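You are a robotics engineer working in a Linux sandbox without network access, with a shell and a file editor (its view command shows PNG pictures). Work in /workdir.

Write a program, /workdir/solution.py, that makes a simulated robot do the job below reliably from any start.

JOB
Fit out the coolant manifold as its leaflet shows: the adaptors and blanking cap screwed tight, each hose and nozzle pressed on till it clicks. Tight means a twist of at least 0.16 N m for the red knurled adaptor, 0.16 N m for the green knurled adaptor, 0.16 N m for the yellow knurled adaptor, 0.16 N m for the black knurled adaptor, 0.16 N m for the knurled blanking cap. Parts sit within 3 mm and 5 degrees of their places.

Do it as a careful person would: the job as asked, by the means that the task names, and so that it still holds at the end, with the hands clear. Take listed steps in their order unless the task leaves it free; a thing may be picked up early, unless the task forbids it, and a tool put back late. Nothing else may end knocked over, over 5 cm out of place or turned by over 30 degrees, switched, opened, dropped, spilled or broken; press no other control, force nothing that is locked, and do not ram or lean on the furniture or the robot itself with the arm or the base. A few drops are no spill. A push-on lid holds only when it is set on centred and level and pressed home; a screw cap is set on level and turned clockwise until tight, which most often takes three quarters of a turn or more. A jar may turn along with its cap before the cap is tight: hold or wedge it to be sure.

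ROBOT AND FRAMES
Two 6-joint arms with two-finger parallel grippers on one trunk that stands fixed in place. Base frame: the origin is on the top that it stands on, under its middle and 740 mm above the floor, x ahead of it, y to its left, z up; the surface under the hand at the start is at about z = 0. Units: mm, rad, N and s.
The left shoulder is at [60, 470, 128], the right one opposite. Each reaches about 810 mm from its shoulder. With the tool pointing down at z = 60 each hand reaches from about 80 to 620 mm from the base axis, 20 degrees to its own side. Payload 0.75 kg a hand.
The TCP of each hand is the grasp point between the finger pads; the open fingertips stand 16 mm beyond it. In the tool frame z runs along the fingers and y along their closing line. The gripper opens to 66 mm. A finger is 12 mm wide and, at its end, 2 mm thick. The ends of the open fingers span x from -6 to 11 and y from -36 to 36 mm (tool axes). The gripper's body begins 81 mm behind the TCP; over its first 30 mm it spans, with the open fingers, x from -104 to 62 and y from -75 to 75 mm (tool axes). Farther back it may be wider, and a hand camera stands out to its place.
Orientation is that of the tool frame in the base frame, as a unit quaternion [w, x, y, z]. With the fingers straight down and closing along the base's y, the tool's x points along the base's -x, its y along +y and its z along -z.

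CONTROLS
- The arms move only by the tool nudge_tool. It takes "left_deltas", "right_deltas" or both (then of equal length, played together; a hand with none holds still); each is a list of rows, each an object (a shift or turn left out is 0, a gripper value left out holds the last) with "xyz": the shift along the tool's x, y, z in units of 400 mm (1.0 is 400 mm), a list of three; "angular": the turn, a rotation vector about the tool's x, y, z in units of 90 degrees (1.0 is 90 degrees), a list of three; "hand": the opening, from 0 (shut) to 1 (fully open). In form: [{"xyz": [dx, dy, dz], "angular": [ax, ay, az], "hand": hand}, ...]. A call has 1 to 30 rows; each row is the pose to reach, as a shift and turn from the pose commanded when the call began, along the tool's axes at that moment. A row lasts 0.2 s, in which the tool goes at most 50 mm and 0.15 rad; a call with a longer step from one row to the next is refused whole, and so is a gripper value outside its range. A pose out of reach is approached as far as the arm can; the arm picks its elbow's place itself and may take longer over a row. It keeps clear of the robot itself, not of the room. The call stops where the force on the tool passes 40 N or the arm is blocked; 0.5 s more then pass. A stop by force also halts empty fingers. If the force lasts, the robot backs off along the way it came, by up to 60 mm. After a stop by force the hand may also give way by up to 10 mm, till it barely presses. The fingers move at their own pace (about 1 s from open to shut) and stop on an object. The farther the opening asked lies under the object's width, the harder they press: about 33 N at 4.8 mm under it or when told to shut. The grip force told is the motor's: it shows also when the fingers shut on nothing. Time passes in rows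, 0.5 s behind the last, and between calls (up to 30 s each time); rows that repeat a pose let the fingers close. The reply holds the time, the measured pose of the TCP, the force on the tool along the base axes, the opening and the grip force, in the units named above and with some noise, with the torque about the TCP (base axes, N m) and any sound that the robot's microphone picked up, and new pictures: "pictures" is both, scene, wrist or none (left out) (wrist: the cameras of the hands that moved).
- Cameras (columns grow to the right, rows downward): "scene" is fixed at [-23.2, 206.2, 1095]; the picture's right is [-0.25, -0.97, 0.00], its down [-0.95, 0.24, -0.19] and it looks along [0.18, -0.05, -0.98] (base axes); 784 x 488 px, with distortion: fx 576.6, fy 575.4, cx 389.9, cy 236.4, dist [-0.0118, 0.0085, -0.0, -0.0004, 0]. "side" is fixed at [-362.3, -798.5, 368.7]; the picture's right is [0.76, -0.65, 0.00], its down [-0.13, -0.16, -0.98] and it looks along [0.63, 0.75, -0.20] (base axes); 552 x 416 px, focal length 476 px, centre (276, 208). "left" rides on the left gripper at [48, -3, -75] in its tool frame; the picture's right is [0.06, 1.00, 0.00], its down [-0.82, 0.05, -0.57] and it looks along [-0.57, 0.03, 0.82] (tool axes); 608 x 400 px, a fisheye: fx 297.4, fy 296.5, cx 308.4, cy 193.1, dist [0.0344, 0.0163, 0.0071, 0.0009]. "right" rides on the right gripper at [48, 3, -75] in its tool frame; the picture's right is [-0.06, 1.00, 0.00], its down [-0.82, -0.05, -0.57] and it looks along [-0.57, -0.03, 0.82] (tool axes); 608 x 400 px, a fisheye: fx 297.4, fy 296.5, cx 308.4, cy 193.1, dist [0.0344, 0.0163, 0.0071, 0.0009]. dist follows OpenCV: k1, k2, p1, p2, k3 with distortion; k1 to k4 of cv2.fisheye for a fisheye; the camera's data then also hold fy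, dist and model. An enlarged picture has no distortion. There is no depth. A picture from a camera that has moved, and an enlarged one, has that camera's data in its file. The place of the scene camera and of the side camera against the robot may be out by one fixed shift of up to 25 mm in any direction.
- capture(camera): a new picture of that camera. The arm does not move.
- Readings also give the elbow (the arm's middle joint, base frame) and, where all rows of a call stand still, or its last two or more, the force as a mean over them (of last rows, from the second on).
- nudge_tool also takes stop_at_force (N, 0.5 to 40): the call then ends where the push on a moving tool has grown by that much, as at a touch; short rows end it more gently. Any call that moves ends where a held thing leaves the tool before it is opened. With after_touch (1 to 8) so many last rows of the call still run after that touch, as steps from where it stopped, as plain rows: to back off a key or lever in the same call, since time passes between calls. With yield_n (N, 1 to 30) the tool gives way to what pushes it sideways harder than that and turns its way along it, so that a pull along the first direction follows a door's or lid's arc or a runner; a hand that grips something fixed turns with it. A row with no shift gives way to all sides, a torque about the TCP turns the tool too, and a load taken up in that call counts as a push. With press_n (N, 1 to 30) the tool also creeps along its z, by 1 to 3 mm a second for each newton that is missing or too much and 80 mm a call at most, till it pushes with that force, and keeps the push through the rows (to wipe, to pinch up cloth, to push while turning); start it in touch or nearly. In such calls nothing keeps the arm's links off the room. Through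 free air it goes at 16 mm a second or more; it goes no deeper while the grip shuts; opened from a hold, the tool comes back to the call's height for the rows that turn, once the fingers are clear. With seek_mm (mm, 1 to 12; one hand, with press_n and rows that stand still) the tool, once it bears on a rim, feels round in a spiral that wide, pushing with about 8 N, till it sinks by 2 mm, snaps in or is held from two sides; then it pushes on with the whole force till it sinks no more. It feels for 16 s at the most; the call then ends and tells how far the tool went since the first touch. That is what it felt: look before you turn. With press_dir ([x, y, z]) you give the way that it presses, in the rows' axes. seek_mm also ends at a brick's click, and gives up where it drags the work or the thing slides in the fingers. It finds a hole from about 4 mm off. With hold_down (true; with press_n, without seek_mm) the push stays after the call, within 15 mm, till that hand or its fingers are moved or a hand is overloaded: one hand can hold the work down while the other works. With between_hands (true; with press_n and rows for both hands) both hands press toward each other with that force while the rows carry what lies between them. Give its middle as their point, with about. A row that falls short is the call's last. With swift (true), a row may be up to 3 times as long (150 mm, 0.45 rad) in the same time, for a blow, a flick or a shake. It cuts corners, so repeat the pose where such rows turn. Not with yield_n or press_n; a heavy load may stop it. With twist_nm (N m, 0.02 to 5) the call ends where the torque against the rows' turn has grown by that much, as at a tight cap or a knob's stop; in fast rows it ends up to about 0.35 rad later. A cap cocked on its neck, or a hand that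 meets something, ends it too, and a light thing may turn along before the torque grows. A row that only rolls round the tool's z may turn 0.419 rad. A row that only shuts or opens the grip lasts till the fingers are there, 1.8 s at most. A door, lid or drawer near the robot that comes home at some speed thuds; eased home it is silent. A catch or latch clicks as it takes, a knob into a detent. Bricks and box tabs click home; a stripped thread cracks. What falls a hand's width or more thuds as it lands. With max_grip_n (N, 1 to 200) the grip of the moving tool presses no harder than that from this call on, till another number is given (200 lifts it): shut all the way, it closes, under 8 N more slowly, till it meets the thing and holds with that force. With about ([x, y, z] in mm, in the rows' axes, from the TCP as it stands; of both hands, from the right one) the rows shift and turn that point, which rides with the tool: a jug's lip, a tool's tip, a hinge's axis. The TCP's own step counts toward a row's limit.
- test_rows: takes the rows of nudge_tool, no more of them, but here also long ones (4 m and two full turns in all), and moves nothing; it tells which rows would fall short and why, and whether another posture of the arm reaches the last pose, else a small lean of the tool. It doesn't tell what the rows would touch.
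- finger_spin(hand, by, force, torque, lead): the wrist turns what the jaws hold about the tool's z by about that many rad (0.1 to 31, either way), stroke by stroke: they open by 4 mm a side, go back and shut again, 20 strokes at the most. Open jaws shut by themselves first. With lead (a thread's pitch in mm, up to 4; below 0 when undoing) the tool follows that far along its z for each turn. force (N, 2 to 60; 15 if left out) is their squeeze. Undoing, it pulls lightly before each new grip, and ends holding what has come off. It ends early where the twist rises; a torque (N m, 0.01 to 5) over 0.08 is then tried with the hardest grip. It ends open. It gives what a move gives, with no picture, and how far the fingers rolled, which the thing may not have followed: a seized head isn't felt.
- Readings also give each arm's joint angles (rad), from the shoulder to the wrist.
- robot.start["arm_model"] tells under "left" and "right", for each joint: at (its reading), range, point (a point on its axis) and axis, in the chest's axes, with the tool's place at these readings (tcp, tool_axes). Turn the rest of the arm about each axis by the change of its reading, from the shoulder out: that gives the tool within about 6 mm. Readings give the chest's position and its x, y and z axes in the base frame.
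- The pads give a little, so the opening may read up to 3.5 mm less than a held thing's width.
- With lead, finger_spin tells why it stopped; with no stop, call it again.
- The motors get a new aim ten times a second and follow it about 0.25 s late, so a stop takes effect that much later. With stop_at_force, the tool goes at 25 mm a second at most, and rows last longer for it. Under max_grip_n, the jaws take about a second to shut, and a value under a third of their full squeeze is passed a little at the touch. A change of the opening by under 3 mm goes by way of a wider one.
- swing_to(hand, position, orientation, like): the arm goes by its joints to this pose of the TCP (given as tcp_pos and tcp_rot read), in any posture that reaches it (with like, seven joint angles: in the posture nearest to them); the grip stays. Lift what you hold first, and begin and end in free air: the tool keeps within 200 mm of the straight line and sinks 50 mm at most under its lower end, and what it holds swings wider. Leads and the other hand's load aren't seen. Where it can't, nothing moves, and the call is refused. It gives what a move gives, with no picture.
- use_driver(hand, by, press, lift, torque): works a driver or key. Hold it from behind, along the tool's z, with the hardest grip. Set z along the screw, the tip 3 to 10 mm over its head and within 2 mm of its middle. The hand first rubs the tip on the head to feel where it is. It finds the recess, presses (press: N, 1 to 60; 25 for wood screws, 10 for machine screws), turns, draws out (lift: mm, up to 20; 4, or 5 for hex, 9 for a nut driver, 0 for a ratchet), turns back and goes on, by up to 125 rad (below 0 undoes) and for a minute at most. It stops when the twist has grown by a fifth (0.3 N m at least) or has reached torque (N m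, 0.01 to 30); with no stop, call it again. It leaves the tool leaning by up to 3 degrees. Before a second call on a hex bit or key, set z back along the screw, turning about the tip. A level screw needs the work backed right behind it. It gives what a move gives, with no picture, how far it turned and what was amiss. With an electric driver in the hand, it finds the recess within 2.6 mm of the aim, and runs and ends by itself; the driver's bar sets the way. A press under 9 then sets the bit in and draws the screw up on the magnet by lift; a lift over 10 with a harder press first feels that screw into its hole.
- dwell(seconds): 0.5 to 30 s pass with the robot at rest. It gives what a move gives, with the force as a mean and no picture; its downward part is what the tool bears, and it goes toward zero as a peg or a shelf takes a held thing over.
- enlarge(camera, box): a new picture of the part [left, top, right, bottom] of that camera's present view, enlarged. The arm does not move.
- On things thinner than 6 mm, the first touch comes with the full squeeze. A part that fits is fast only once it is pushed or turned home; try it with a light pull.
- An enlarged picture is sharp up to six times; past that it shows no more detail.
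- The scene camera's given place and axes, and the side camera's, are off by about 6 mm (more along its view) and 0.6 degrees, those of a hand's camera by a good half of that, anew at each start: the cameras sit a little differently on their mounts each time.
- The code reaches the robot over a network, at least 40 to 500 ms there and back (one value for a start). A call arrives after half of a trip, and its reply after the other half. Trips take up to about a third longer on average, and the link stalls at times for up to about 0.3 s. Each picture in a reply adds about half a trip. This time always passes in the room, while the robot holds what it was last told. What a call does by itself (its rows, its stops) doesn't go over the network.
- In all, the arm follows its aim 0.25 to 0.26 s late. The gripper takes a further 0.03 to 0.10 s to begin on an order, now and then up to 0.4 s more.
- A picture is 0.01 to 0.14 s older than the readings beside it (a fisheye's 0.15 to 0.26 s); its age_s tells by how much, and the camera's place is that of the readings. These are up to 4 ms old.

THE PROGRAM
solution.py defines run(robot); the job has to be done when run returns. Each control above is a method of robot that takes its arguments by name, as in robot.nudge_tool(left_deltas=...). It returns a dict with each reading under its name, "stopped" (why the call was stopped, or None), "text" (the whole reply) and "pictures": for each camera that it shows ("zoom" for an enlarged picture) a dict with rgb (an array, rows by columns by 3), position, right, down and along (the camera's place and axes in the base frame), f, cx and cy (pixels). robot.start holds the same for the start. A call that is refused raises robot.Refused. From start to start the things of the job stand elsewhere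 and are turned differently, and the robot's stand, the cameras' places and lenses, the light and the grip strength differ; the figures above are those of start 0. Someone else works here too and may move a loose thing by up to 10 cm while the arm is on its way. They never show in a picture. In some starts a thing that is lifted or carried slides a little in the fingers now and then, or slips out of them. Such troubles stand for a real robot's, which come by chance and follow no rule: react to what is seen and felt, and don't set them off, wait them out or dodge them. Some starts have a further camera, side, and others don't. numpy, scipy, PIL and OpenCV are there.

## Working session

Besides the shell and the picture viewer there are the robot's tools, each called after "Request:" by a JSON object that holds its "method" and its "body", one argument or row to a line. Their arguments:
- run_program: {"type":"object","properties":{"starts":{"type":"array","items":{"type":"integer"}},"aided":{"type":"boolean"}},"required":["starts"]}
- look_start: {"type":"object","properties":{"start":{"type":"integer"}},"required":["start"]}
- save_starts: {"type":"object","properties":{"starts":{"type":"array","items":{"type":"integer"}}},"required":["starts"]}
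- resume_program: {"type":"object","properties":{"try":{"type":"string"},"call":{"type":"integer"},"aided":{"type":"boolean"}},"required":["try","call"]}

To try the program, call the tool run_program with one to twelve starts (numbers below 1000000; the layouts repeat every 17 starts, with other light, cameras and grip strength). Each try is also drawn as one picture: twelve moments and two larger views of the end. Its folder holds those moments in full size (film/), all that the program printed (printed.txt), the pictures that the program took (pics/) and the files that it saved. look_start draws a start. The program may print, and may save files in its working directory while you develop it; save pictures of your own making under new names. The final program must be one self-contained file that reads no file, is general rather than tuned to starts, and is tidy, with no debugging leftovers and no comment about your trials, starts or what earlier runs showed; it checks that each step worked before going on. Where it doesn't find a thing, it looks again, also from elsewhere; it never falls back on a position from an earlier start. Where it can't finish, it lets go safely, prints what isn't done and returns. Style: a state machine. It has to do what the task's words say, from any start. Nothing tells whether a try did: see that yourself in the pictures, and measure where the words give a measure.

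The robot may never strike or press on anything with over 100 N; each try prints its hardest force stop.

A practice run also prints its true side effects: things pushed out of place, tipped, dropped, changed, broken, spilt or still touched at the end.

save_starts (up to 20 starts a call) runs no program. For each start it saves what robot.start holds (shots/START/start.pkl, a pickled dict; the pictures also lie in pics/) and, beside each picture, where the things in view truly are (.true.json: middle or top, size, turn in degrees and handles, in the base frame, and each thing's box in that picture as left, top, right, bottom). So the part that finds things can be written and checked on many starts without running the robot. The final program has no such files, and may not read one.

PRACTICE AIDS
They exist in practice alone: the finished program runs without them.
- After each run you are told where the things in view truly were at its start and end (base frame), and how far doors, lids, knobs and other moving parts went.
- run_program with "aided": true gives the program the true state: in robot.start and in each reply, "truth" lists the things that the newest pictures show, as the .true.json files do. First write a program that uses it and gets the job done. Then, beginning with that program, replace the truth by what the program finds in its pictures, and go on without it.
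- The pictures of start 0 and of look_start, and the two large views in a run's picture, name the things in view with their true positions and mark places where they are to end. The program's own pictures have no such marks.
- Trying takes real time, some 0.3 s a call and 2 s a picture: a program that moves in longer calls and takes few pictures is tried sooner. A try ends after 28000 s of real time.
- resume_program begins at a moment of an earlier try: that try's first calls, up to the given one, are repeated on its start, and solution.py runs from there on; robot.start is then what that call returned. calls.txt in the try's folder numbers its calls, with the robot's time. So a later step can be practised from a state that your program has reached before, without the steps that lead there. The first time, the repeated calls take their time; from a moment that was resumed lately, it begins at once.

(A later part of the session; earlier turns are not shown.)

```bash
cd /workdir; ls; ls dev src; wc -l src/*.py; diff <(cat dev/final_039.py) solution.py && echo same; cat dev/build.sh
```

```text
benches
dev
pics
runs
shots
solution.py
src
start0
v
dev:
__pycache__
an1.py
an2.py
an3.py
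an4.py
an5.py
an6.py
an7.py
an8.py
base.py
build.sh
cache.py
collect.py
e1.py
e2.py
e3.py
e4.py
ed.py
final_034.py
final_039.py
inhand.py
jt.py
kin.py
leans.py
mech.py
mkb.py
mont.py
moved.py
off.py
offall.sh
pops.py
prof.py
raw.py
relook.py
rep.py
shares.py
sim.py
simodd.py
sol.py
spy.py
strokes.py
t1.py
t2.py
t3.py
t4.py
tight.py
tops.py
vis0.py
why.py
wrapper.py
yaws.py

src:
10_geometry.py
20_shapes.py
30_model.py
40_arm.py
50_bench.py
60_plan.py
70_job.py
   122 src/10_geometry.py
   249 src/20_shapes.py
   346 src/30_model.py
   307 src/40_arm.py
   351 src/50_bench.py
   246 src/60_plan.py
   458 src/70_job.py
  2079 total
same
#!/bin/sh
# joins src/*.py into dev/sol.py ; with "final" also into solution.py
cd /workdir; python3 - <<'P'
import glob
open('dev/sol.py','w').write('\n\n\n'.join(open(f).read().strip('\n') for f in sorted(glob.glob('src/*.py')))+'\n')
P
[ "$1" = final ] && cp dev/sol.py solution.py; true
```

```bash
cd /workdir; cat src/20_shapes.py; cat src/50_bench.py
```

```text
# ---------------------------------------------------------------- shapes

class Colour:
    """A surface colour: its Lab contrast against the bench, and whether that can change sign."""

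    def __init__(self, contrast, either_way=False, hue_width=25):
        self.contrast, self.hue_width = vec(*contrast), hue_width * DEG
        self.probe = np.append(self.contrast / (0.5 * self.contrast @ self.contrast), either_way)

    def likeness(self, lab):
        """How far (0 to 1) white-balanced Lab pixels look like this colour."""
        light, chroma = lab[..., 0], np.hypot(lab[..., 1], lab[..., 2])
        if self.contrast[0] < 0:
            return ramp(light, 34, 24) * ramp(chroma, 11, 6)
        if self.contrast[0] > 0:
            return ramp(light, 58, 70) * ramp(chroma, 9, 5)
        hue = np.arctan2(lab[..., 2], lab[..., 1]) - np.arctan2(self.contrast[2], self.contrast[1])
        full = np.linalg.norm(self.contrast)
        return (ramp(abs(wrap(hue)), self.hue_width, 0.6 * self.hue_width)
                * ramp(chroma, 0.35 * full, 0.7 * full))


RED = Colour((0, 40, 26), hue_width=15)
GREEN = Colour((0, -32, 20))
YELLOW = Colour((0, 1, 52), hue_width=15)
ORANGE = Colour((0, 42, 50), hue_width=13)
BLUE = Colour((0, 10, -46))
BRASS = Colour((0, 4, 36))
BEIGE = Colour((0, -4, 14))
BROWN = Colour((0, 11, 24), hue_width=18)
BLACK = Colour((-28, 0, 0))
GREY = Colour((18, 0, 0), either_way=True)
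PAPER = Colour((25, 0, 0))


def line_edges(lines, eye, spacing):
    """Points, normals and colour probes along straight edges (start, end, outward, probe)."""
    rows = [np.zeros((0, 10))]
    for start, end, outward, probe in lines:
        count = int(np.linalg.norm(end - start) / spacing) + 1
        points = start + np.outer((np.arange(count) + 0.5) / count, end - start)
        normals = unit(np.cross(points - eye, end - start))
        normals *= np.sign(normals @ outward)[:, None]
        rows.append(np.hstack([points, normals, np.tile(probe, (count, 1))]))
    return np.vstack(rows)


class Lathe:
    """A solid of revolution: its (z, radius) profile from the foot up, and the rings that show on its ends."""
    spacing = 1.5

    def __init__(self, profile, colour=None, ring=0.0, foot_rings=(), steel_from=np.inf):
        self.z, self.r = np.array(profile, float).T
        self.colour, self.ring, self.foot_rings, self.steel_from = colour, ring, foot_rings, steel_from
        self.outlines = {}
        self.height, self.radius = float(self.z[-1]), float(self.r.max())
        self.middle = Z * self.height / 2
        self.size = np.hypot(self.height / 2, self.radius)
        levels = np.linspace(4, self.height - 4, min(int(self.height / 6) + 1, 24))
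        self.spheres = np.outer(levels, Z), self.radius_at(levels)
        around = np.array([heading(a) for a in np.arange(10) * np.pi / 5])
        self.skin = np.vstack([around * self.radius_at(z) + Z * z for z in
                               np.linspace(0, self.height, int(self.height / 9) + 2)])

    def radius_at(self, z):
        return np.interp(z, self.z, self.r)

    def distance(self, points):
        z = points[..., 2]
        side = np.hypot(points[..., 0], points[..., 1]) - self.radius_at(z)
        end = np.maximum(-z, z - self.height)
        return np.hypot(np.maximum(side, 0), np.maximum(end, 0)) + np.minimum(np.maximum(side, end), 0)

    def depth(self, axis):
        """How far the solid reaches below its foot's centre when its axis points along axis."""
        return np.max(self.r * np.hypot(axis[0], axis[1]) - self.z * axis[2])

    def edges(self, eye):
        sight = eye - self.middle
        key = round(angle(sight, Z) / (3 * DEG) - 0.5), round(4 * np.log(np.linalg.norm(sight)))
        if key not in self.outlines:
            slant = (key[0] + 0.5) * 3 * DEG
            self.outlines[key] = self.outline(
                self.middle + np.exp(key[1] / 4) * vec(np.sin(slant), 0, np.cos(slant)))
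        spin = Pose(np.zeros(3), turn(Z * np.arctan2(eye[1], eye[0])))
        return transform_edges(self.outlines[key], spin)

    def outline(self, eye):
        """The silhouette and the rings on the nearer end, from an eye in the x-z plane."""
        z, r = np.r_[0, self.z, self.height], np.r_[0, self.r, 0]
        length = np.hypot(np.diff(z), np.diff(r))
        out, up = np.diff(z) / length, -np.diff(r) / length
        rows = []
        for i in range(1, len(length)):
            facing = out[i] * r[i] - up[i] * (eye[2] - z[i])
            if abs(facing) < abs(out[i] * eye[0]):
                count = int(length[i] / self.spacing) + 1
                rows += [(z[i] + t * (z[i + 1] - z[i]), r[i] + t * (r[i + 1] - r[i]),
                          side * np.arccos(facing / (out[i] * eye[0])), out[i], up[i])
                         for t in (np.arange(count) + 0.5) / count for side in (-1, 1)]
            if out[i - 1] * up[i] > up[i - 1] * out[i]:
                for a in circle(r[i], self.spacing):
                    below, above = (out[k] * (eye[0] * np.cos(a) - r[i]) + up[k] * (eye[2] - z[i])
                                    for k in (i - 1, i))
                    if below * above < 0:
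                        w = below / (below - above)
                        rows.append((z[i], r[i], a, out[i - 1] + w * (out[i] - out[i - 1]),
                                     up[i - 1] + w * (up[i] - up[i - 1])))
        z, r, a, out, up = np.array(rows).T
        points = np.stack([r * np.cos(a), r * np.sin(a), z], 1)
        normals = unit(np.stack([out * np.cos(a), out * np.sin(a), up], 1))
        rays = (points + 0.35 * normals)[:, None] + unit(points - eye)[:, None] * np.arange(-60, 60, 0.7)[:, None]
        edges = np.hstack([points, normals, np.where(z[:, None] > self.steel_from, GREY.probe, self.colour.probe)])
        edges = [edges[(self.distance(rays) > 0).all(1)]]
        sight = eye - Z * self.height
        if unit(sight)[2] > 0.3 and self.ring * unit(sight)[2] > min(np.linalg.norm(sight), 200) / 75:
            edges.append(self.ring_edges(self.ring, self.height, eye))
        if -eye[2] > 0.3 * eye[0] + 20:
            edges += [self.ring_edges(radius, 0, eye) for radius in self.foot_rings]
        return np.vstack(edges)

    def ring_edges(self, radius, z, eye):
        radial = np.array([heading(a) for a in circle(radius, self.spacing)])
        points = radial * radius + Z * z
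        normals = unit(np.cross(points - eye, np.cross(radial, Z)))
        normals *= -np.sign((normals * radial).sum(1))[:, None]
        return np.hstack([points, normals, np.tile(self.colour.probe, (len(points), 1))])


class Block:
    """A box standing on its origin; pictures are matched to its outline, or on bare metal to its top face."""
    spacing = 6.0

    def __init__(self, half_x, half_y, height, colour=None):
        self.half, self.colour, self.height = vec(half_x, half_y, height / 2), colour, height
        self.middle, self.size = Z * height / 2, np.linalg.norm(self.half)
        self.skin = self.middle + self.half * grid(*[(-1, 1)] * 3)

    def distance(self, points):
        gap = abs(points - self.middle) - self.half
        return np.linalg.norm(np.maximum(gap, 0), axis=-1) + np.minimum(gap.max(-1), 0)

    def hides(self, eye, points):
        with np.errstate(divide="ignore", invalid="ignore"):
            cuts = [(self.middle + side * self.half - eye) / (points - eye) for side in (-1, 1)]
        enter, leave = np.minimum(*cuts).max(-1), np.maximum(*cuts).min(-1)
        return (enter < leave) & (enter > 0) & (enter < 1 - 2 / np.linalg.norm(points - eye, axis=-1))

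    def edges(self, eye):
        lines = []
        for out, along in ((X, Y), (-X, Y), (Y, X), (-Y, X)):
            level = -Z if eye @ out > self.half @ abs(out) and not self.colour.probe[3] else Z
            ends = [self.middle + self.half * (out + level + side * along) for side in (-1, 1)]
            lines.append((*ends, out + 0.5 * level, self.colour.probe))
        return line_edges(lines, eye, self.spacing)


class Label:
    """A colour patch on the face of the manifold that looks towards -x."""
    spacing, middle, size = 2.0, np.zeros(3), 16.0

    def __init__(self, colour):
        self.colour = colour

    def edges(self, eye):
        half = vec(0, 12, 11)
        lines = [(half * (out - along), half * (out + along), out, self.colour.probe)
                 for out, along in ((Z, Y), (-Z, Y), (Y, Z), (-Y, Z))]
        return line_edges(lines if unit(eye)[0] < -0.25 else [], eye, self.spacing)


class OpenFingers:
    """The edges of the fully open fingers that the hand's camera sees against the bench."""
    spacing, middle, size, colour = 2.0, np.zeros(3), 40.0, BLACK

    @classmethod
    def edges(cls, eye):
        near_tip, far_tip, far_root = vec(7.57, 32.85, 16.17), vec(-1.4, 32.65, 15.58), vec(-22.6, 38.3, -46.1)
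        back_tip, back_root = vec(8.6, 33.6, 15.7), vec(14.2, 45.1, -11.6)
        lines = [(near_tip, far_tip, -Y), (far_tip, far_root, -Y), (back_tip, back_root, Y)]
        return line_edges([(a * flip, b * flip, out * flip, BLACK.probe) for a, b, out in lines
                           for flip in (vec(1, 1, 1), vec(1, -1, 1))], eye, cls.spacing)


def transform_edges(edges, pose):
    return np.hstack([pose.apply(edges[:, :3]), edges[:, 3:6] @ pose.R.T, edges[:, 6:]])


def ball(centre, start, end):
    return [(z, np.sqrt(7.33 ** 2 - (z - centre) ** 2)) for z in np.linspace(start, end, 6)]


def adaptor(colour):
    return Lathe([(0, 13), (16.5, 13), (18, 11.5), (18.01, 8.3), (20.5, 5)] + ball(25.9, 21, 31), colour,
                 ring=0 if colour is BLACK else 3.7)


def hose(links):
    profile = []
    for z in np.arange(links) * HOSE_LINK:
        profile += [(z + (z > 0), 10.75), (z + 8.4, 10.75), (z + 11.3, 9.5), (z + HOSE_LINK, 4.6)]
    return Lathe(profile + ball(z + 20.6, z + 18.3, z + 25.5), BLUE, ring=3.7)


def nozzle(colour, spout, **details):
    return Lathe([(0, 10.75), (14, 10.75)] + spout, colour, **details)


HOSE_LINK = 17.55
SHAPES = {
    "red adaptor": adaptor(RED),
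    "green adaptor": adaptor(GREEN),
    "yellow adaptor": adaptor(YELLOW),
    "black adaptor": adaptor(BLACK),
    "blanking cap": Lathe([(0, 13), (17, 13), (18, 12.3)], GREY, ring=12.3, foot_rings=(6.9, 13)),
    "longest hose": hose(5),
    "long hose": hose(4),
    "medium hose": hose(3),
    "short hose": hose(2),
    "cone nozzle": nozzle(ORANGE, [(36, 3.2)]),
    "needle nozzle": nozzle(BLACK, [(24, 2.4), (24.01, 2), (50, 2)], steel_from=24),
    "flare nozzle": nozzle(YELLOW, [(19.5, 6.9), (36, 14)], ring=11.4),
    "stub nozzle": nozzle(GREY, [(24, 6.9)], ring=4.4),
}

# The leaflet: for each port, from the manifold's +y end, its label and its parts from the bottom up.
LEAFLET = [
    (RED, ["red adaptor", "longest hose", "cone nozzle"]),
    (GREEN, ["green adaptor", "medium hose", "needle nozzle"]),
    (None, ["blanking cap"]),
    (YELLOW, ["yellow adaptor", "short hose", "flare nozzle"]),
    (BLACK, ["black adaptor", "long hose", "stub nozzle"]),
]
PORT_PITCH = 54.0
THREAD_LENGTH, THREAD_TURN = 4.2, 6 * np.pi
MANIFOLD = Block(20.3, 135, 35, GREY)
PORT = Lathe([(0, 9.4), (7.5, 9.4), (7.51, 5.5), (17.5, 5.5)], BRASS)
BOARD = Block(120, 57.5, 12, BEIGE)
WHEEL_BOARD = Block(125, 80, 12, BROWN)

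# Things that are only kept clear of, each with its place on what carries it.
ON_ROBOT_STAND = [(Lathe([(0, 50), (40, 50), (41, 40), (90, 36), (500, 20)]), (0, 0, 0))]
ON_ROBOT_STAND += [(Lathe([(0, 110), (130, 105)]), (60, y, 0)) for y in (-470, 470)]
ON_MANIFOLD = [(Block(13, 8, 26), (33, 0, 0)), (Block(12, 11, 6), (32, 100, 0)), (Block(12, 11, 6), (32, -100, 0))]
ON_BOARD = [(Lathe([(0, 7), (7, 7)]), (x, y, 12)) for x in (-90, -30, 30, 90) for y in (-30, 30)]
ON_WHEEL_BOARD = [(Block(110, 62, 60), (0, 0, 0)), (Lathe([(0, 32), (70, 32), (71, 20), (200, 20)]), (84, 38, 0))]
SHEET = Block(40, 215, 300)  # a leaflet on its stand, placed from the middle of its front edge
SHEET_LEAN = Pose(np.zeros(3), turn(Y * 26 * DEG)) @ Pose(vec(40, 0, 0))
WHEEL_SHEET_EDGE = Pose(vec(155, -187, 0))
# ---------------------------------------------------------------- finding things

WORK_AREA = vec(30, -400), vec(600, 440)
ON_BENCH = spread((200, 200, 0), (0, 0, 10))


def template_peaks(pictures, colour, height, template, count=1, near_y=None):
    """Where a template, turned a little either way, best fits this colour in the plan view of any picture."""
    xs, ys = np.arange(40, 660, 2.0), np.arange(-540, 480, 2.0)
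    points = grid(xs, ys, [height]).reshape(len(xs), len(ys), 3)
    local = grid(np.arange(-150, 151, 2), np.arange(-250, 251, 2), [0])
    yaws, poses = np.arange(-20, 21, 2) * DEG, []
    scores = np.zeros((len(yaws), len(xs), len(ys)), np.float32)
    for picture in pictures:
        seen = np.array([picture.sees(row) for row in points])
        plan = np.float32(seen * (colour.likeness(sample(picture.lab, picture.project(points))) - 0.25))
        for yaw, best in zip(yaws, scores):
            inside, around = (cv2.filter2D(plan, -1, np.float32(mask / mask.sum()).reshape(151, -1),
                                           borderType=cv2.BORDER_CONSTANT) for mask in template(local @ turn(Z * yaw)))
            np.maximum(best, (inside - around) * (inside > 0.05), out=best)
    if near_y is not None:
        scores[:, :, abs(ys - near_y) > 200] = 0
    for _ in range(count):
        k, i, j = np.unravel_index(scores.argmax(), scores.shape)
        if scores[k, i, j] > 0.3:
            poses.append(Pose(vec(xs[i], ys[j], 0), turn(Z * yaws[k])))
        scores[:, :, abs(ys - ys[j]) < 110] = 0
    return poses


def block_template(block):
    def template(points):
        distance = block.distance(points + block.middle)
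        return distance < 0, (distance > 2) & (distance < 12)
    return template


def ports_template(points):
    nearest = np.clip(np.round(points[:, 1] / PORT_PITCH), -2, 2) * PORT_PITCH
    distance = np.hypot(points[:, 0], points[:, 1] - nearest)
    return distance < 8, (distance > 12) & (distance < 18)


def leaflet_template(points):
    x, y = points[:, 0], abs(points[:, 1])
    return (x > 0) & (x < 24) & (y < 210), (x > -20) & (x < 24) & (y < 235) & ((x < 0) | (y > 215))


def roundness(light, seen):
    """How strongly a plan view has edges in all directions round each place."""
    gx, gy = cv2.Sobel(light, -1, 1, 0) / 8, cv2.Sobel(light, -1, 0, 1) / 8
    keep = cv2.erode(seen.astype(np.uint8), np.ones((3, 3))) / np.maximum(np.hypot(gx, gy), 8)
    xx, xy, yy = (cv2.GaussianBlur(a * b * keep ** 2, (0, 0), 3.2) for a, b in ((gx, gx), (gx, gy), (gy, gy)))
    return np.sqrt(np.maximum((xx + yy) / 2 - np.hypot((xx - yy) / 2, xy), 0))


def sightings(part, pose, pictures):
    return [seen for seen in (Sighting(picture, part.shape, pose, part) for picture in pictures) if seen]


def backing(seen):
    """How many whole views some sightings add up to, and the share of their outlines that is confirmed."""
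    weights = np.array([min(s.scale, 1.5) * len(s.points) for s in seen])
< truncated lines 313-330 >
...hts, pose.shifted(shifts[total.argmax()])


def best_views(spot, pictures):
    probe = spot + grid([-8, 8], [-8, 8], [0, 10])
    worth = [picture.sees(probe).mean() * min(picture.lens.focal[0] / np.linalg.norm(spot - picture.pose.p), 1.4)
             for picture in pictures]
    return [pictures[k] for k in np.argsort(worth)[::-1][:7] if worth[k] > 0.15]


class Match:
    """A pose for a part, refined against several pictures, and how well they bear it out."""

    def __init__(self, part, pose, pictures, sigma):
        shape, correction = part.shape, np.zeros(6)
        centred = Pose(pose.apply(shape.middle), pose.R)
        for reach in (3, 2, 2, 1.5, 1.2):
            h, b = np.diag(sigma ** -2), -correction / sigma ** 2
            for seen in sightings(part, pose, pictures):
                about = twist_map(-seen.middle)
                h_twist, b_twist = seen.equations(*seen.find_edges(reach), 0.6 * reach)
                h, b = h + about.T @ h_twist @ about, b + about.T @ b_twist
            correction += np.linalg.solve(h, b)
            pose = centred.moved(correction) @ Pose(-shape.middle)
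        self.part, self.shape, self.pose = part, shape, pose
        seen = sightings(part, pose, pictures)
        self.views, self.support = backing(seen)
        rarity = np.interp(angle(pose.axis, Z) / DEG, [5, 10, 125, 150], [0, 0.05, 0.05, 0.15])
        weight = np.mean([s.whole for s in seen]) ** 0.3 * np.sqrt(ramp(self.views, 0, 2.5)) if seen else 3.0
        self.evidence = (self.support - 0.4 - rarity) * weight

    def overlaps(self, other):
        core = self.pose.apply(self.shape.spheres[0])
        return other.shape.distance(other.pose.local(core)).min() < 1


class Bench:
    """Everything on the bench, as the pictures have shown it."""

    def __init__(self, link):
        self.estimate = Estimate()
        self.arms = [Arm(link, self.estimate, name) for name in ("left", "right")]
        self.scene_camera = self.manifold = self.wheel_board = self.leaflet = None
        self.ports, self.boards, self.pegs, self.labels, self.fixtures = [], [], [], [], []
        self.fixtures += self.fixed_on(Frame(self.estimate, Pose(np.zeros(3)), np.zeros(6)), ON_ROBOT_STAND)
        self.parts = {name: Part(self.estimate, name, column, level)
                      for column, (_, stack) in enumerate(LEAFLET) for level, name in enumerate(stack)}

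    @staticmethod
    def fixed_on(parent, entries):
        return [Fixed(shape, Pose(place), parent) for shape, place in entries]

    def parts_that_are(self, *statuses):
        return [part for part in self.parts.values() if part.status in statuses]

    def carrier(self, part):
        """The port or the part that a part goes onto."""
        return self.parts[LEAFLET[part.column][1][part.level - 1]] if part.level else self.ports[part.column]

    def is_due(self, part):
        return part.level == 0 or self.carrier(part).status == "fitted"

    def seat(self, part, screwed=0.0):
        """A part's pose on its carrier, in the carrier's frame."""
        return Pose(Z * (self.carrier(part).shape.height - part.overlap - screwed))

    def seat_pose(self, part):
        return self.carrier(part).pose @ self.seat(part)

    def on_seat(self, part, pose):
        """Whether a part with this pose would sit on its carrier."""
        return self.is_due(part) and np.linalg.norm(pose.p - self.seat_pose(part).p + 2 * Z) < 6

    def as_fitted(self, part):
        """A part's shape at the place where it is to end."""
        if part.level:
            return Fixed(part.shape, self.seat(part), self.as_fitted(self.carrier(part)))
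        return Fixed(part.shape, self.seat(part, THREAD_LENGTH), self.carrier(part))

    def top(self, part):
        """The height of a part's top, with whatever is fitted on it."""
        stack = [part] + [other for other in self.parts_that_are("fitted") if other.parent is part]
        return max(each.pose.apply(each.shape.skin)[:, 2].max() for each in stack)

    def solids(self):
        return self.fixtures + self.boards + self.pegs + self.parts_that_are("loose", "seated", "fitted")

    def things(self):
        return self.solids() + self.labels + self.parts_that_are("held")

    def scene_picture(self, shots):
        view = top_view(shots)
        if self.scene_camera is None:
            self.scene_camera = Frame(self.estimate, camera_pose(view), spread(18, 0.6))
        picture = Picture(view, self.scene_camera)
        picture.robot_spheres = [arm.spheres() for arm in self.arms]
        return picture

    def absorb(self, picture, searches=3):
        """Fit the model to a picture, old or new."""
        for thing in self.boards + self.parts_that_are("loose"):
            self.estimate.loosen(thing.block, spread((0.15, 0.15, 0), 0))
        things, arm = self.things(), picture.arm
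        if arm:
            reading = arm.joints.reading
            arm.recall(picture)
            self.estimate.loosen(arm.joints.block, np.full(6, 0.02 * DEG))
            things += [arm.fingers] * (picture.opening > FULL_OPENING - 1)
        absorb(self.estimate, picture, things, searches)
        if arm:
            arm.joints.reading = reading

    def refit(self, pictures):
        """Go over pictures again, now that their poses are roughly known."""
        self.estimate.forget()
        for picture in pictures:
            self.absorb(picture, searches=0)

    def find_fixtures(self, pictures):
        """Enter the manifold, the boards and the leaflets, as far as they are missing and the pictures show them."""
        if not self.manifold:
            for pose in template_peaks(pictures, BRASS, 44, ports_template):
                self.add_manifold(pose)
        if len(self.boards) < 2:
            for pose in template_peaks(pictures, BEIGE, 12, block_template(BOARD), count=2):
                if all(abs(pose.p[1] - board.pose.p[1]) > 110 for board in self.boards):
                    self.boards.append(Thing(self.estimate, BOARD, pose, ON_BENCH))
                    self.pegs += self.fixed_on(self.boards[-1], ON_BOARD)
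        if not self.wheel_board:
            for pose in template_peaks(pictures, BROWN, 12, block_template(WHEEL_BOARD)):
                self.wheel_board = board = Thing(self.estimate, WHEEL_BOARD, pose, ON_BENCH)
                self.fixtures += [board, Fixed(SHEET, WHEEL_SHEET_EDGE @ SHEET_LEAN, board)]
                self.fixtures += self.fixed_on(board, ON_WHEEL_BOARD)
        if self.manifold and not self.leaflet:
            for pose in template_peaks(pictures, PAPER, 2, leaflet_template, near_y=self.manifold.pose.p[1]):
                self.leaflet = Fixed(SHEET, self.manifold.pose.inverse() @ pose @ SHEET_LEAN, self.manifold)
                self.fixtures.append(self.leaflet)

    def add_manifold(self, pose):
        self.manifold = Thing(self.estimate, MANIFOLD, pose, ON_BENCH)
        for k, (colour, _) in enumerate(LEAFLET):
            y = (2 - k) * PORT_PITCH
            self.ports.append(Thing(self.estimate, PORT, Pose(vec(0, y, MANIFOLD.height)),
                                    spread((0.1, 0.3, 0), 0), self.manifold))
            if colour:
                self.labels.append(Fixed(Label(colour), Pose(vec(-20.5, y, 17)), self.manifold))
        self.fixtures += [self.manifold] + self.ports + self.fixed_on(self.manifold, ON_MANIFOLD)

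    def floor(self, point):
        """The height of what a part at this point would stand on."""
        on_board = any(board.shape.distance(board.pose.local(vec(*point[:2], 6))) < 0 for board in self.boards)
        return MANIFOLD.height if point[2] > MANIFOLD.height else BOARD.height if on_board else 0.0

    def spots(self, colour, pictures, on_manifold=False):
        """Free places where the pictures show this colour or, for grey, anything round; the clearest first."""
        xs, ys = (np.arange(low, high, 3.0) for low, high in zip(*WORK_AREA))
        points = grid(xs, ys, [12 + MANIFOLD.height * on_manifold]).reshape(len(xs), len(ys), 3)
        total, weights = 0, 0.2
        for picture in pictures:
            seen = np.array([picture.sees(row) for row in points])
            lab = sample(picture.lab, picture.project(points))
            shown = (2 * roundness(lab[..., 0], seen) if colour is GREY
                     else cv2.GaussianBlur(colour.likeness(lab), (0, 0), 1.5))
            nearness = picture.lens.focal[0] / np.linalg.norm(points - picture.pose.p, axis=-1)
            weight = seen * np.minimum(nearness, 1.2) ** 2
            total, weights = total + weight * shown, weights + weight
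        presence = total / weights
        if on_manifold:
            presence *= MANIFOLD.distance(self.manifold.pose.local(points)) < 14
        for thing in self.fixtures + self.parts_that_are("loose", "seated", "fitted"):
            presence *= thing.shape.distance(thing.pose.local(points)) > 3
        spots = []
        while presence.max() > 0.2 and len(spots) < 12:
            spots.append(points[np.unravel_index(presence.argmax(), presence.shape)])
            presence[np.linalg.norm(points - spots[-1], axis=-1) < 24] = 0
        return spots

    def resting(self, shape, spot, axis):
        """The pose in which a shape with this axis lies with its middle over a spot."""
        foot = spot - axis * shape.height / 2
        return Pose(vec(*foot[:2], self.floor(spot) + shape.depth(axis)), align(Z, axis))

    def match(self, part, spot, pictures, toppled):
        """The best pose of a part near a spot: upright, or else leaning, lying or upside down."""
        shape, steps = part.shape, np.arange(-14, 15, 2.0)
        if not toppled:
            poses = [Pose(vec(*spot[:2], z)) for z in {self.floor(spot + 14 * heading(a)) for a in range(6)}]
            poses = [scan(part, pose, pictures, grid(steps, steps, [0]))[1] for pose in poses]
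            return max((Match(part, pose, pictures, spread((6, 6, 1), 1)) for pose in poses),
                       key=lambda match: match.evidence)
        slants = [(25, 8), (90, 24 if shape.height > 55 else 12)]
        slants += [(108, 12)] * ("nozzle" in part.name) + [(179, 1)] * (shape.height < 40)
        tried = []
        for slant, count in slants:
            for yaw in np.arange(count) * 2 * np.pi / count:
                axis = heading(yaw) * np.sin(slant * DEG) + Z * np.cos(slant * DEG)
                shifts = grid(steps * max(1.0, shape.height / 45), steps, [0]) @ turn(Z * yaw).T
                tried.append(scan(part, self.resting(shape, spot, axis), pictures[:4], shifts))
        tried.sort(key=lambda entry: -entry[0])
        return max((Match(part, pose, pictures, spread((6, 6, 4), 12)) for _, pose in tried[:5]),
                   key=lambda match: match.evidence)

    def find_parts(self, pictures, colours=(RED, GREEN, ORANGE, YELLOW, BLUE, BLACK, GREY)):
        """Look for the lost parts, also where they last were and on their carriers."""
        for colour in colours:
            lost = [part for part in self.parts_that_are("lost") if part.shape.colour is colour]
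            if not lost or not self.manifold:
                continue
            for picture in pictures:
                picture.put_in_view(self.things())
            spots = self.spots(colour, pictures)
            if any(part.tries for part in lost if part.searches):
                spots = self.spots(colour, pictures, on_manifold=True)[:2] + spots
            options = {part: [Match(part, pose, best_views(pose.apply(part.shape.middle), pictures), spread(3, 3))
                              for pose in [part.pose] + [self.seat_pose(part)] * (part.tries > 0)] for part in lost}
            for toppled in (False, True):
                for spot in spots:
                    views = best_views(spot, pictures)
                    for part in lost:
                        options[part].append(self.match(part, spot, views, toppled))
                chosen = self.assign(options)
                sure = [match for match in chosen if match.support > 0.82]
                spots = [spot for spot in spots
                         if all(match.shape.distance(match.pose.local(spot)) > 10 for match in sure)]
                spots = spots[:3 * (len(lost) - len(sure))]
            for match in chosen:
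                self.set_down(match.part, match.pose, 200)

    def assign(self, options):
        """The set of matches, one to a part at most and none in another's place, with the most evidence."""
        shortlists, taken = [], self.fixtures + self.parts_that_are("loose", "seated", "fitted")
        for part, matches in options.items():
            fair = [match for match in matches if match.support > 0.5 and match.views > 0.6
                    and (self.on_seat(part, match.pose) or not any(match.overlaps(other) for other in taken))]
            shortlists.append(sorted(fair, key=lambda match: -match.evidence)[:6] + [None])
        sets = [[match for match in choice if match] for choice in itertools.product(*shortlists)]
        sets.sort(key=lambda chosen: -sum(match.evidence for match in chosen))
        return next(chosen for chosen in sets
                    if not any(a.overlaps(b) for a, b in itertools.combinations(chosen, 2)))

    def reverse_cap(self, pictures):
        """The cap's outline is alike either way round: turn it in the model if its bore shows at the other end."""
        cap = self.parts["blanking cap"]
        other_way = cap.pose @ Pose(Z * cap.shape.height, turn(X * np.pi))
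        wrong = cap.status == "loose" and bore_shown(cap, other_way, pictures) > bore_shown(cap, cap.pose, pictures) + 4
        if wrong:
            self.set_down(cap, other_way, 2)
        return wrong

    def set_down(self, part, pose, doubt):
        """Enter a part as standing free; one that is nearly on end stands flat, or sits on its carrier."""
        shape, middle = part.shape, pose.apply(part.shape.middle)
        part.status, on_end = "loose", abs(pose.axis[2]) > np.cos(7 * DEG)
        levels = [z for z in vec(0, BOARD.height, MANIFOLD.height) + shape.height / 2 if abs(middle[2] - z) < 3]
        if on_end and levels:
            flat = Pose(vec(*middle[:2], levels[0]), align(Z, Z * np.sign(pose.axis[2]))) @ Pose(-shape.middle)
            part.place(flat, spread((doubt, doubt, 0.2), (0.2, 0.2, 0)))
        elif on_end and self.on_seat(part, pose):
            self.set_on(part)
        else:
            sunk = max(shape.depth(pose.axis) - pose.p[2], 0)
            part.place(pose.shifted(Z * sunk), spread((doubt, doubt, 1.5), 6))

    def set_on(self, part):
        part.status = "seated"
        part.place(self.seat(part), spread(1, 2), self.carrier(part))

    def fit_on(self, part):
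        screwed = 0.0 if part.level else THREAD_LENGTH
        part.status = "fitted"
        part.place(self.seat(part, screwed), spread((0.3, 0.3, 0.3 + screwed / 4), 0.5), self.carrier(part))
```

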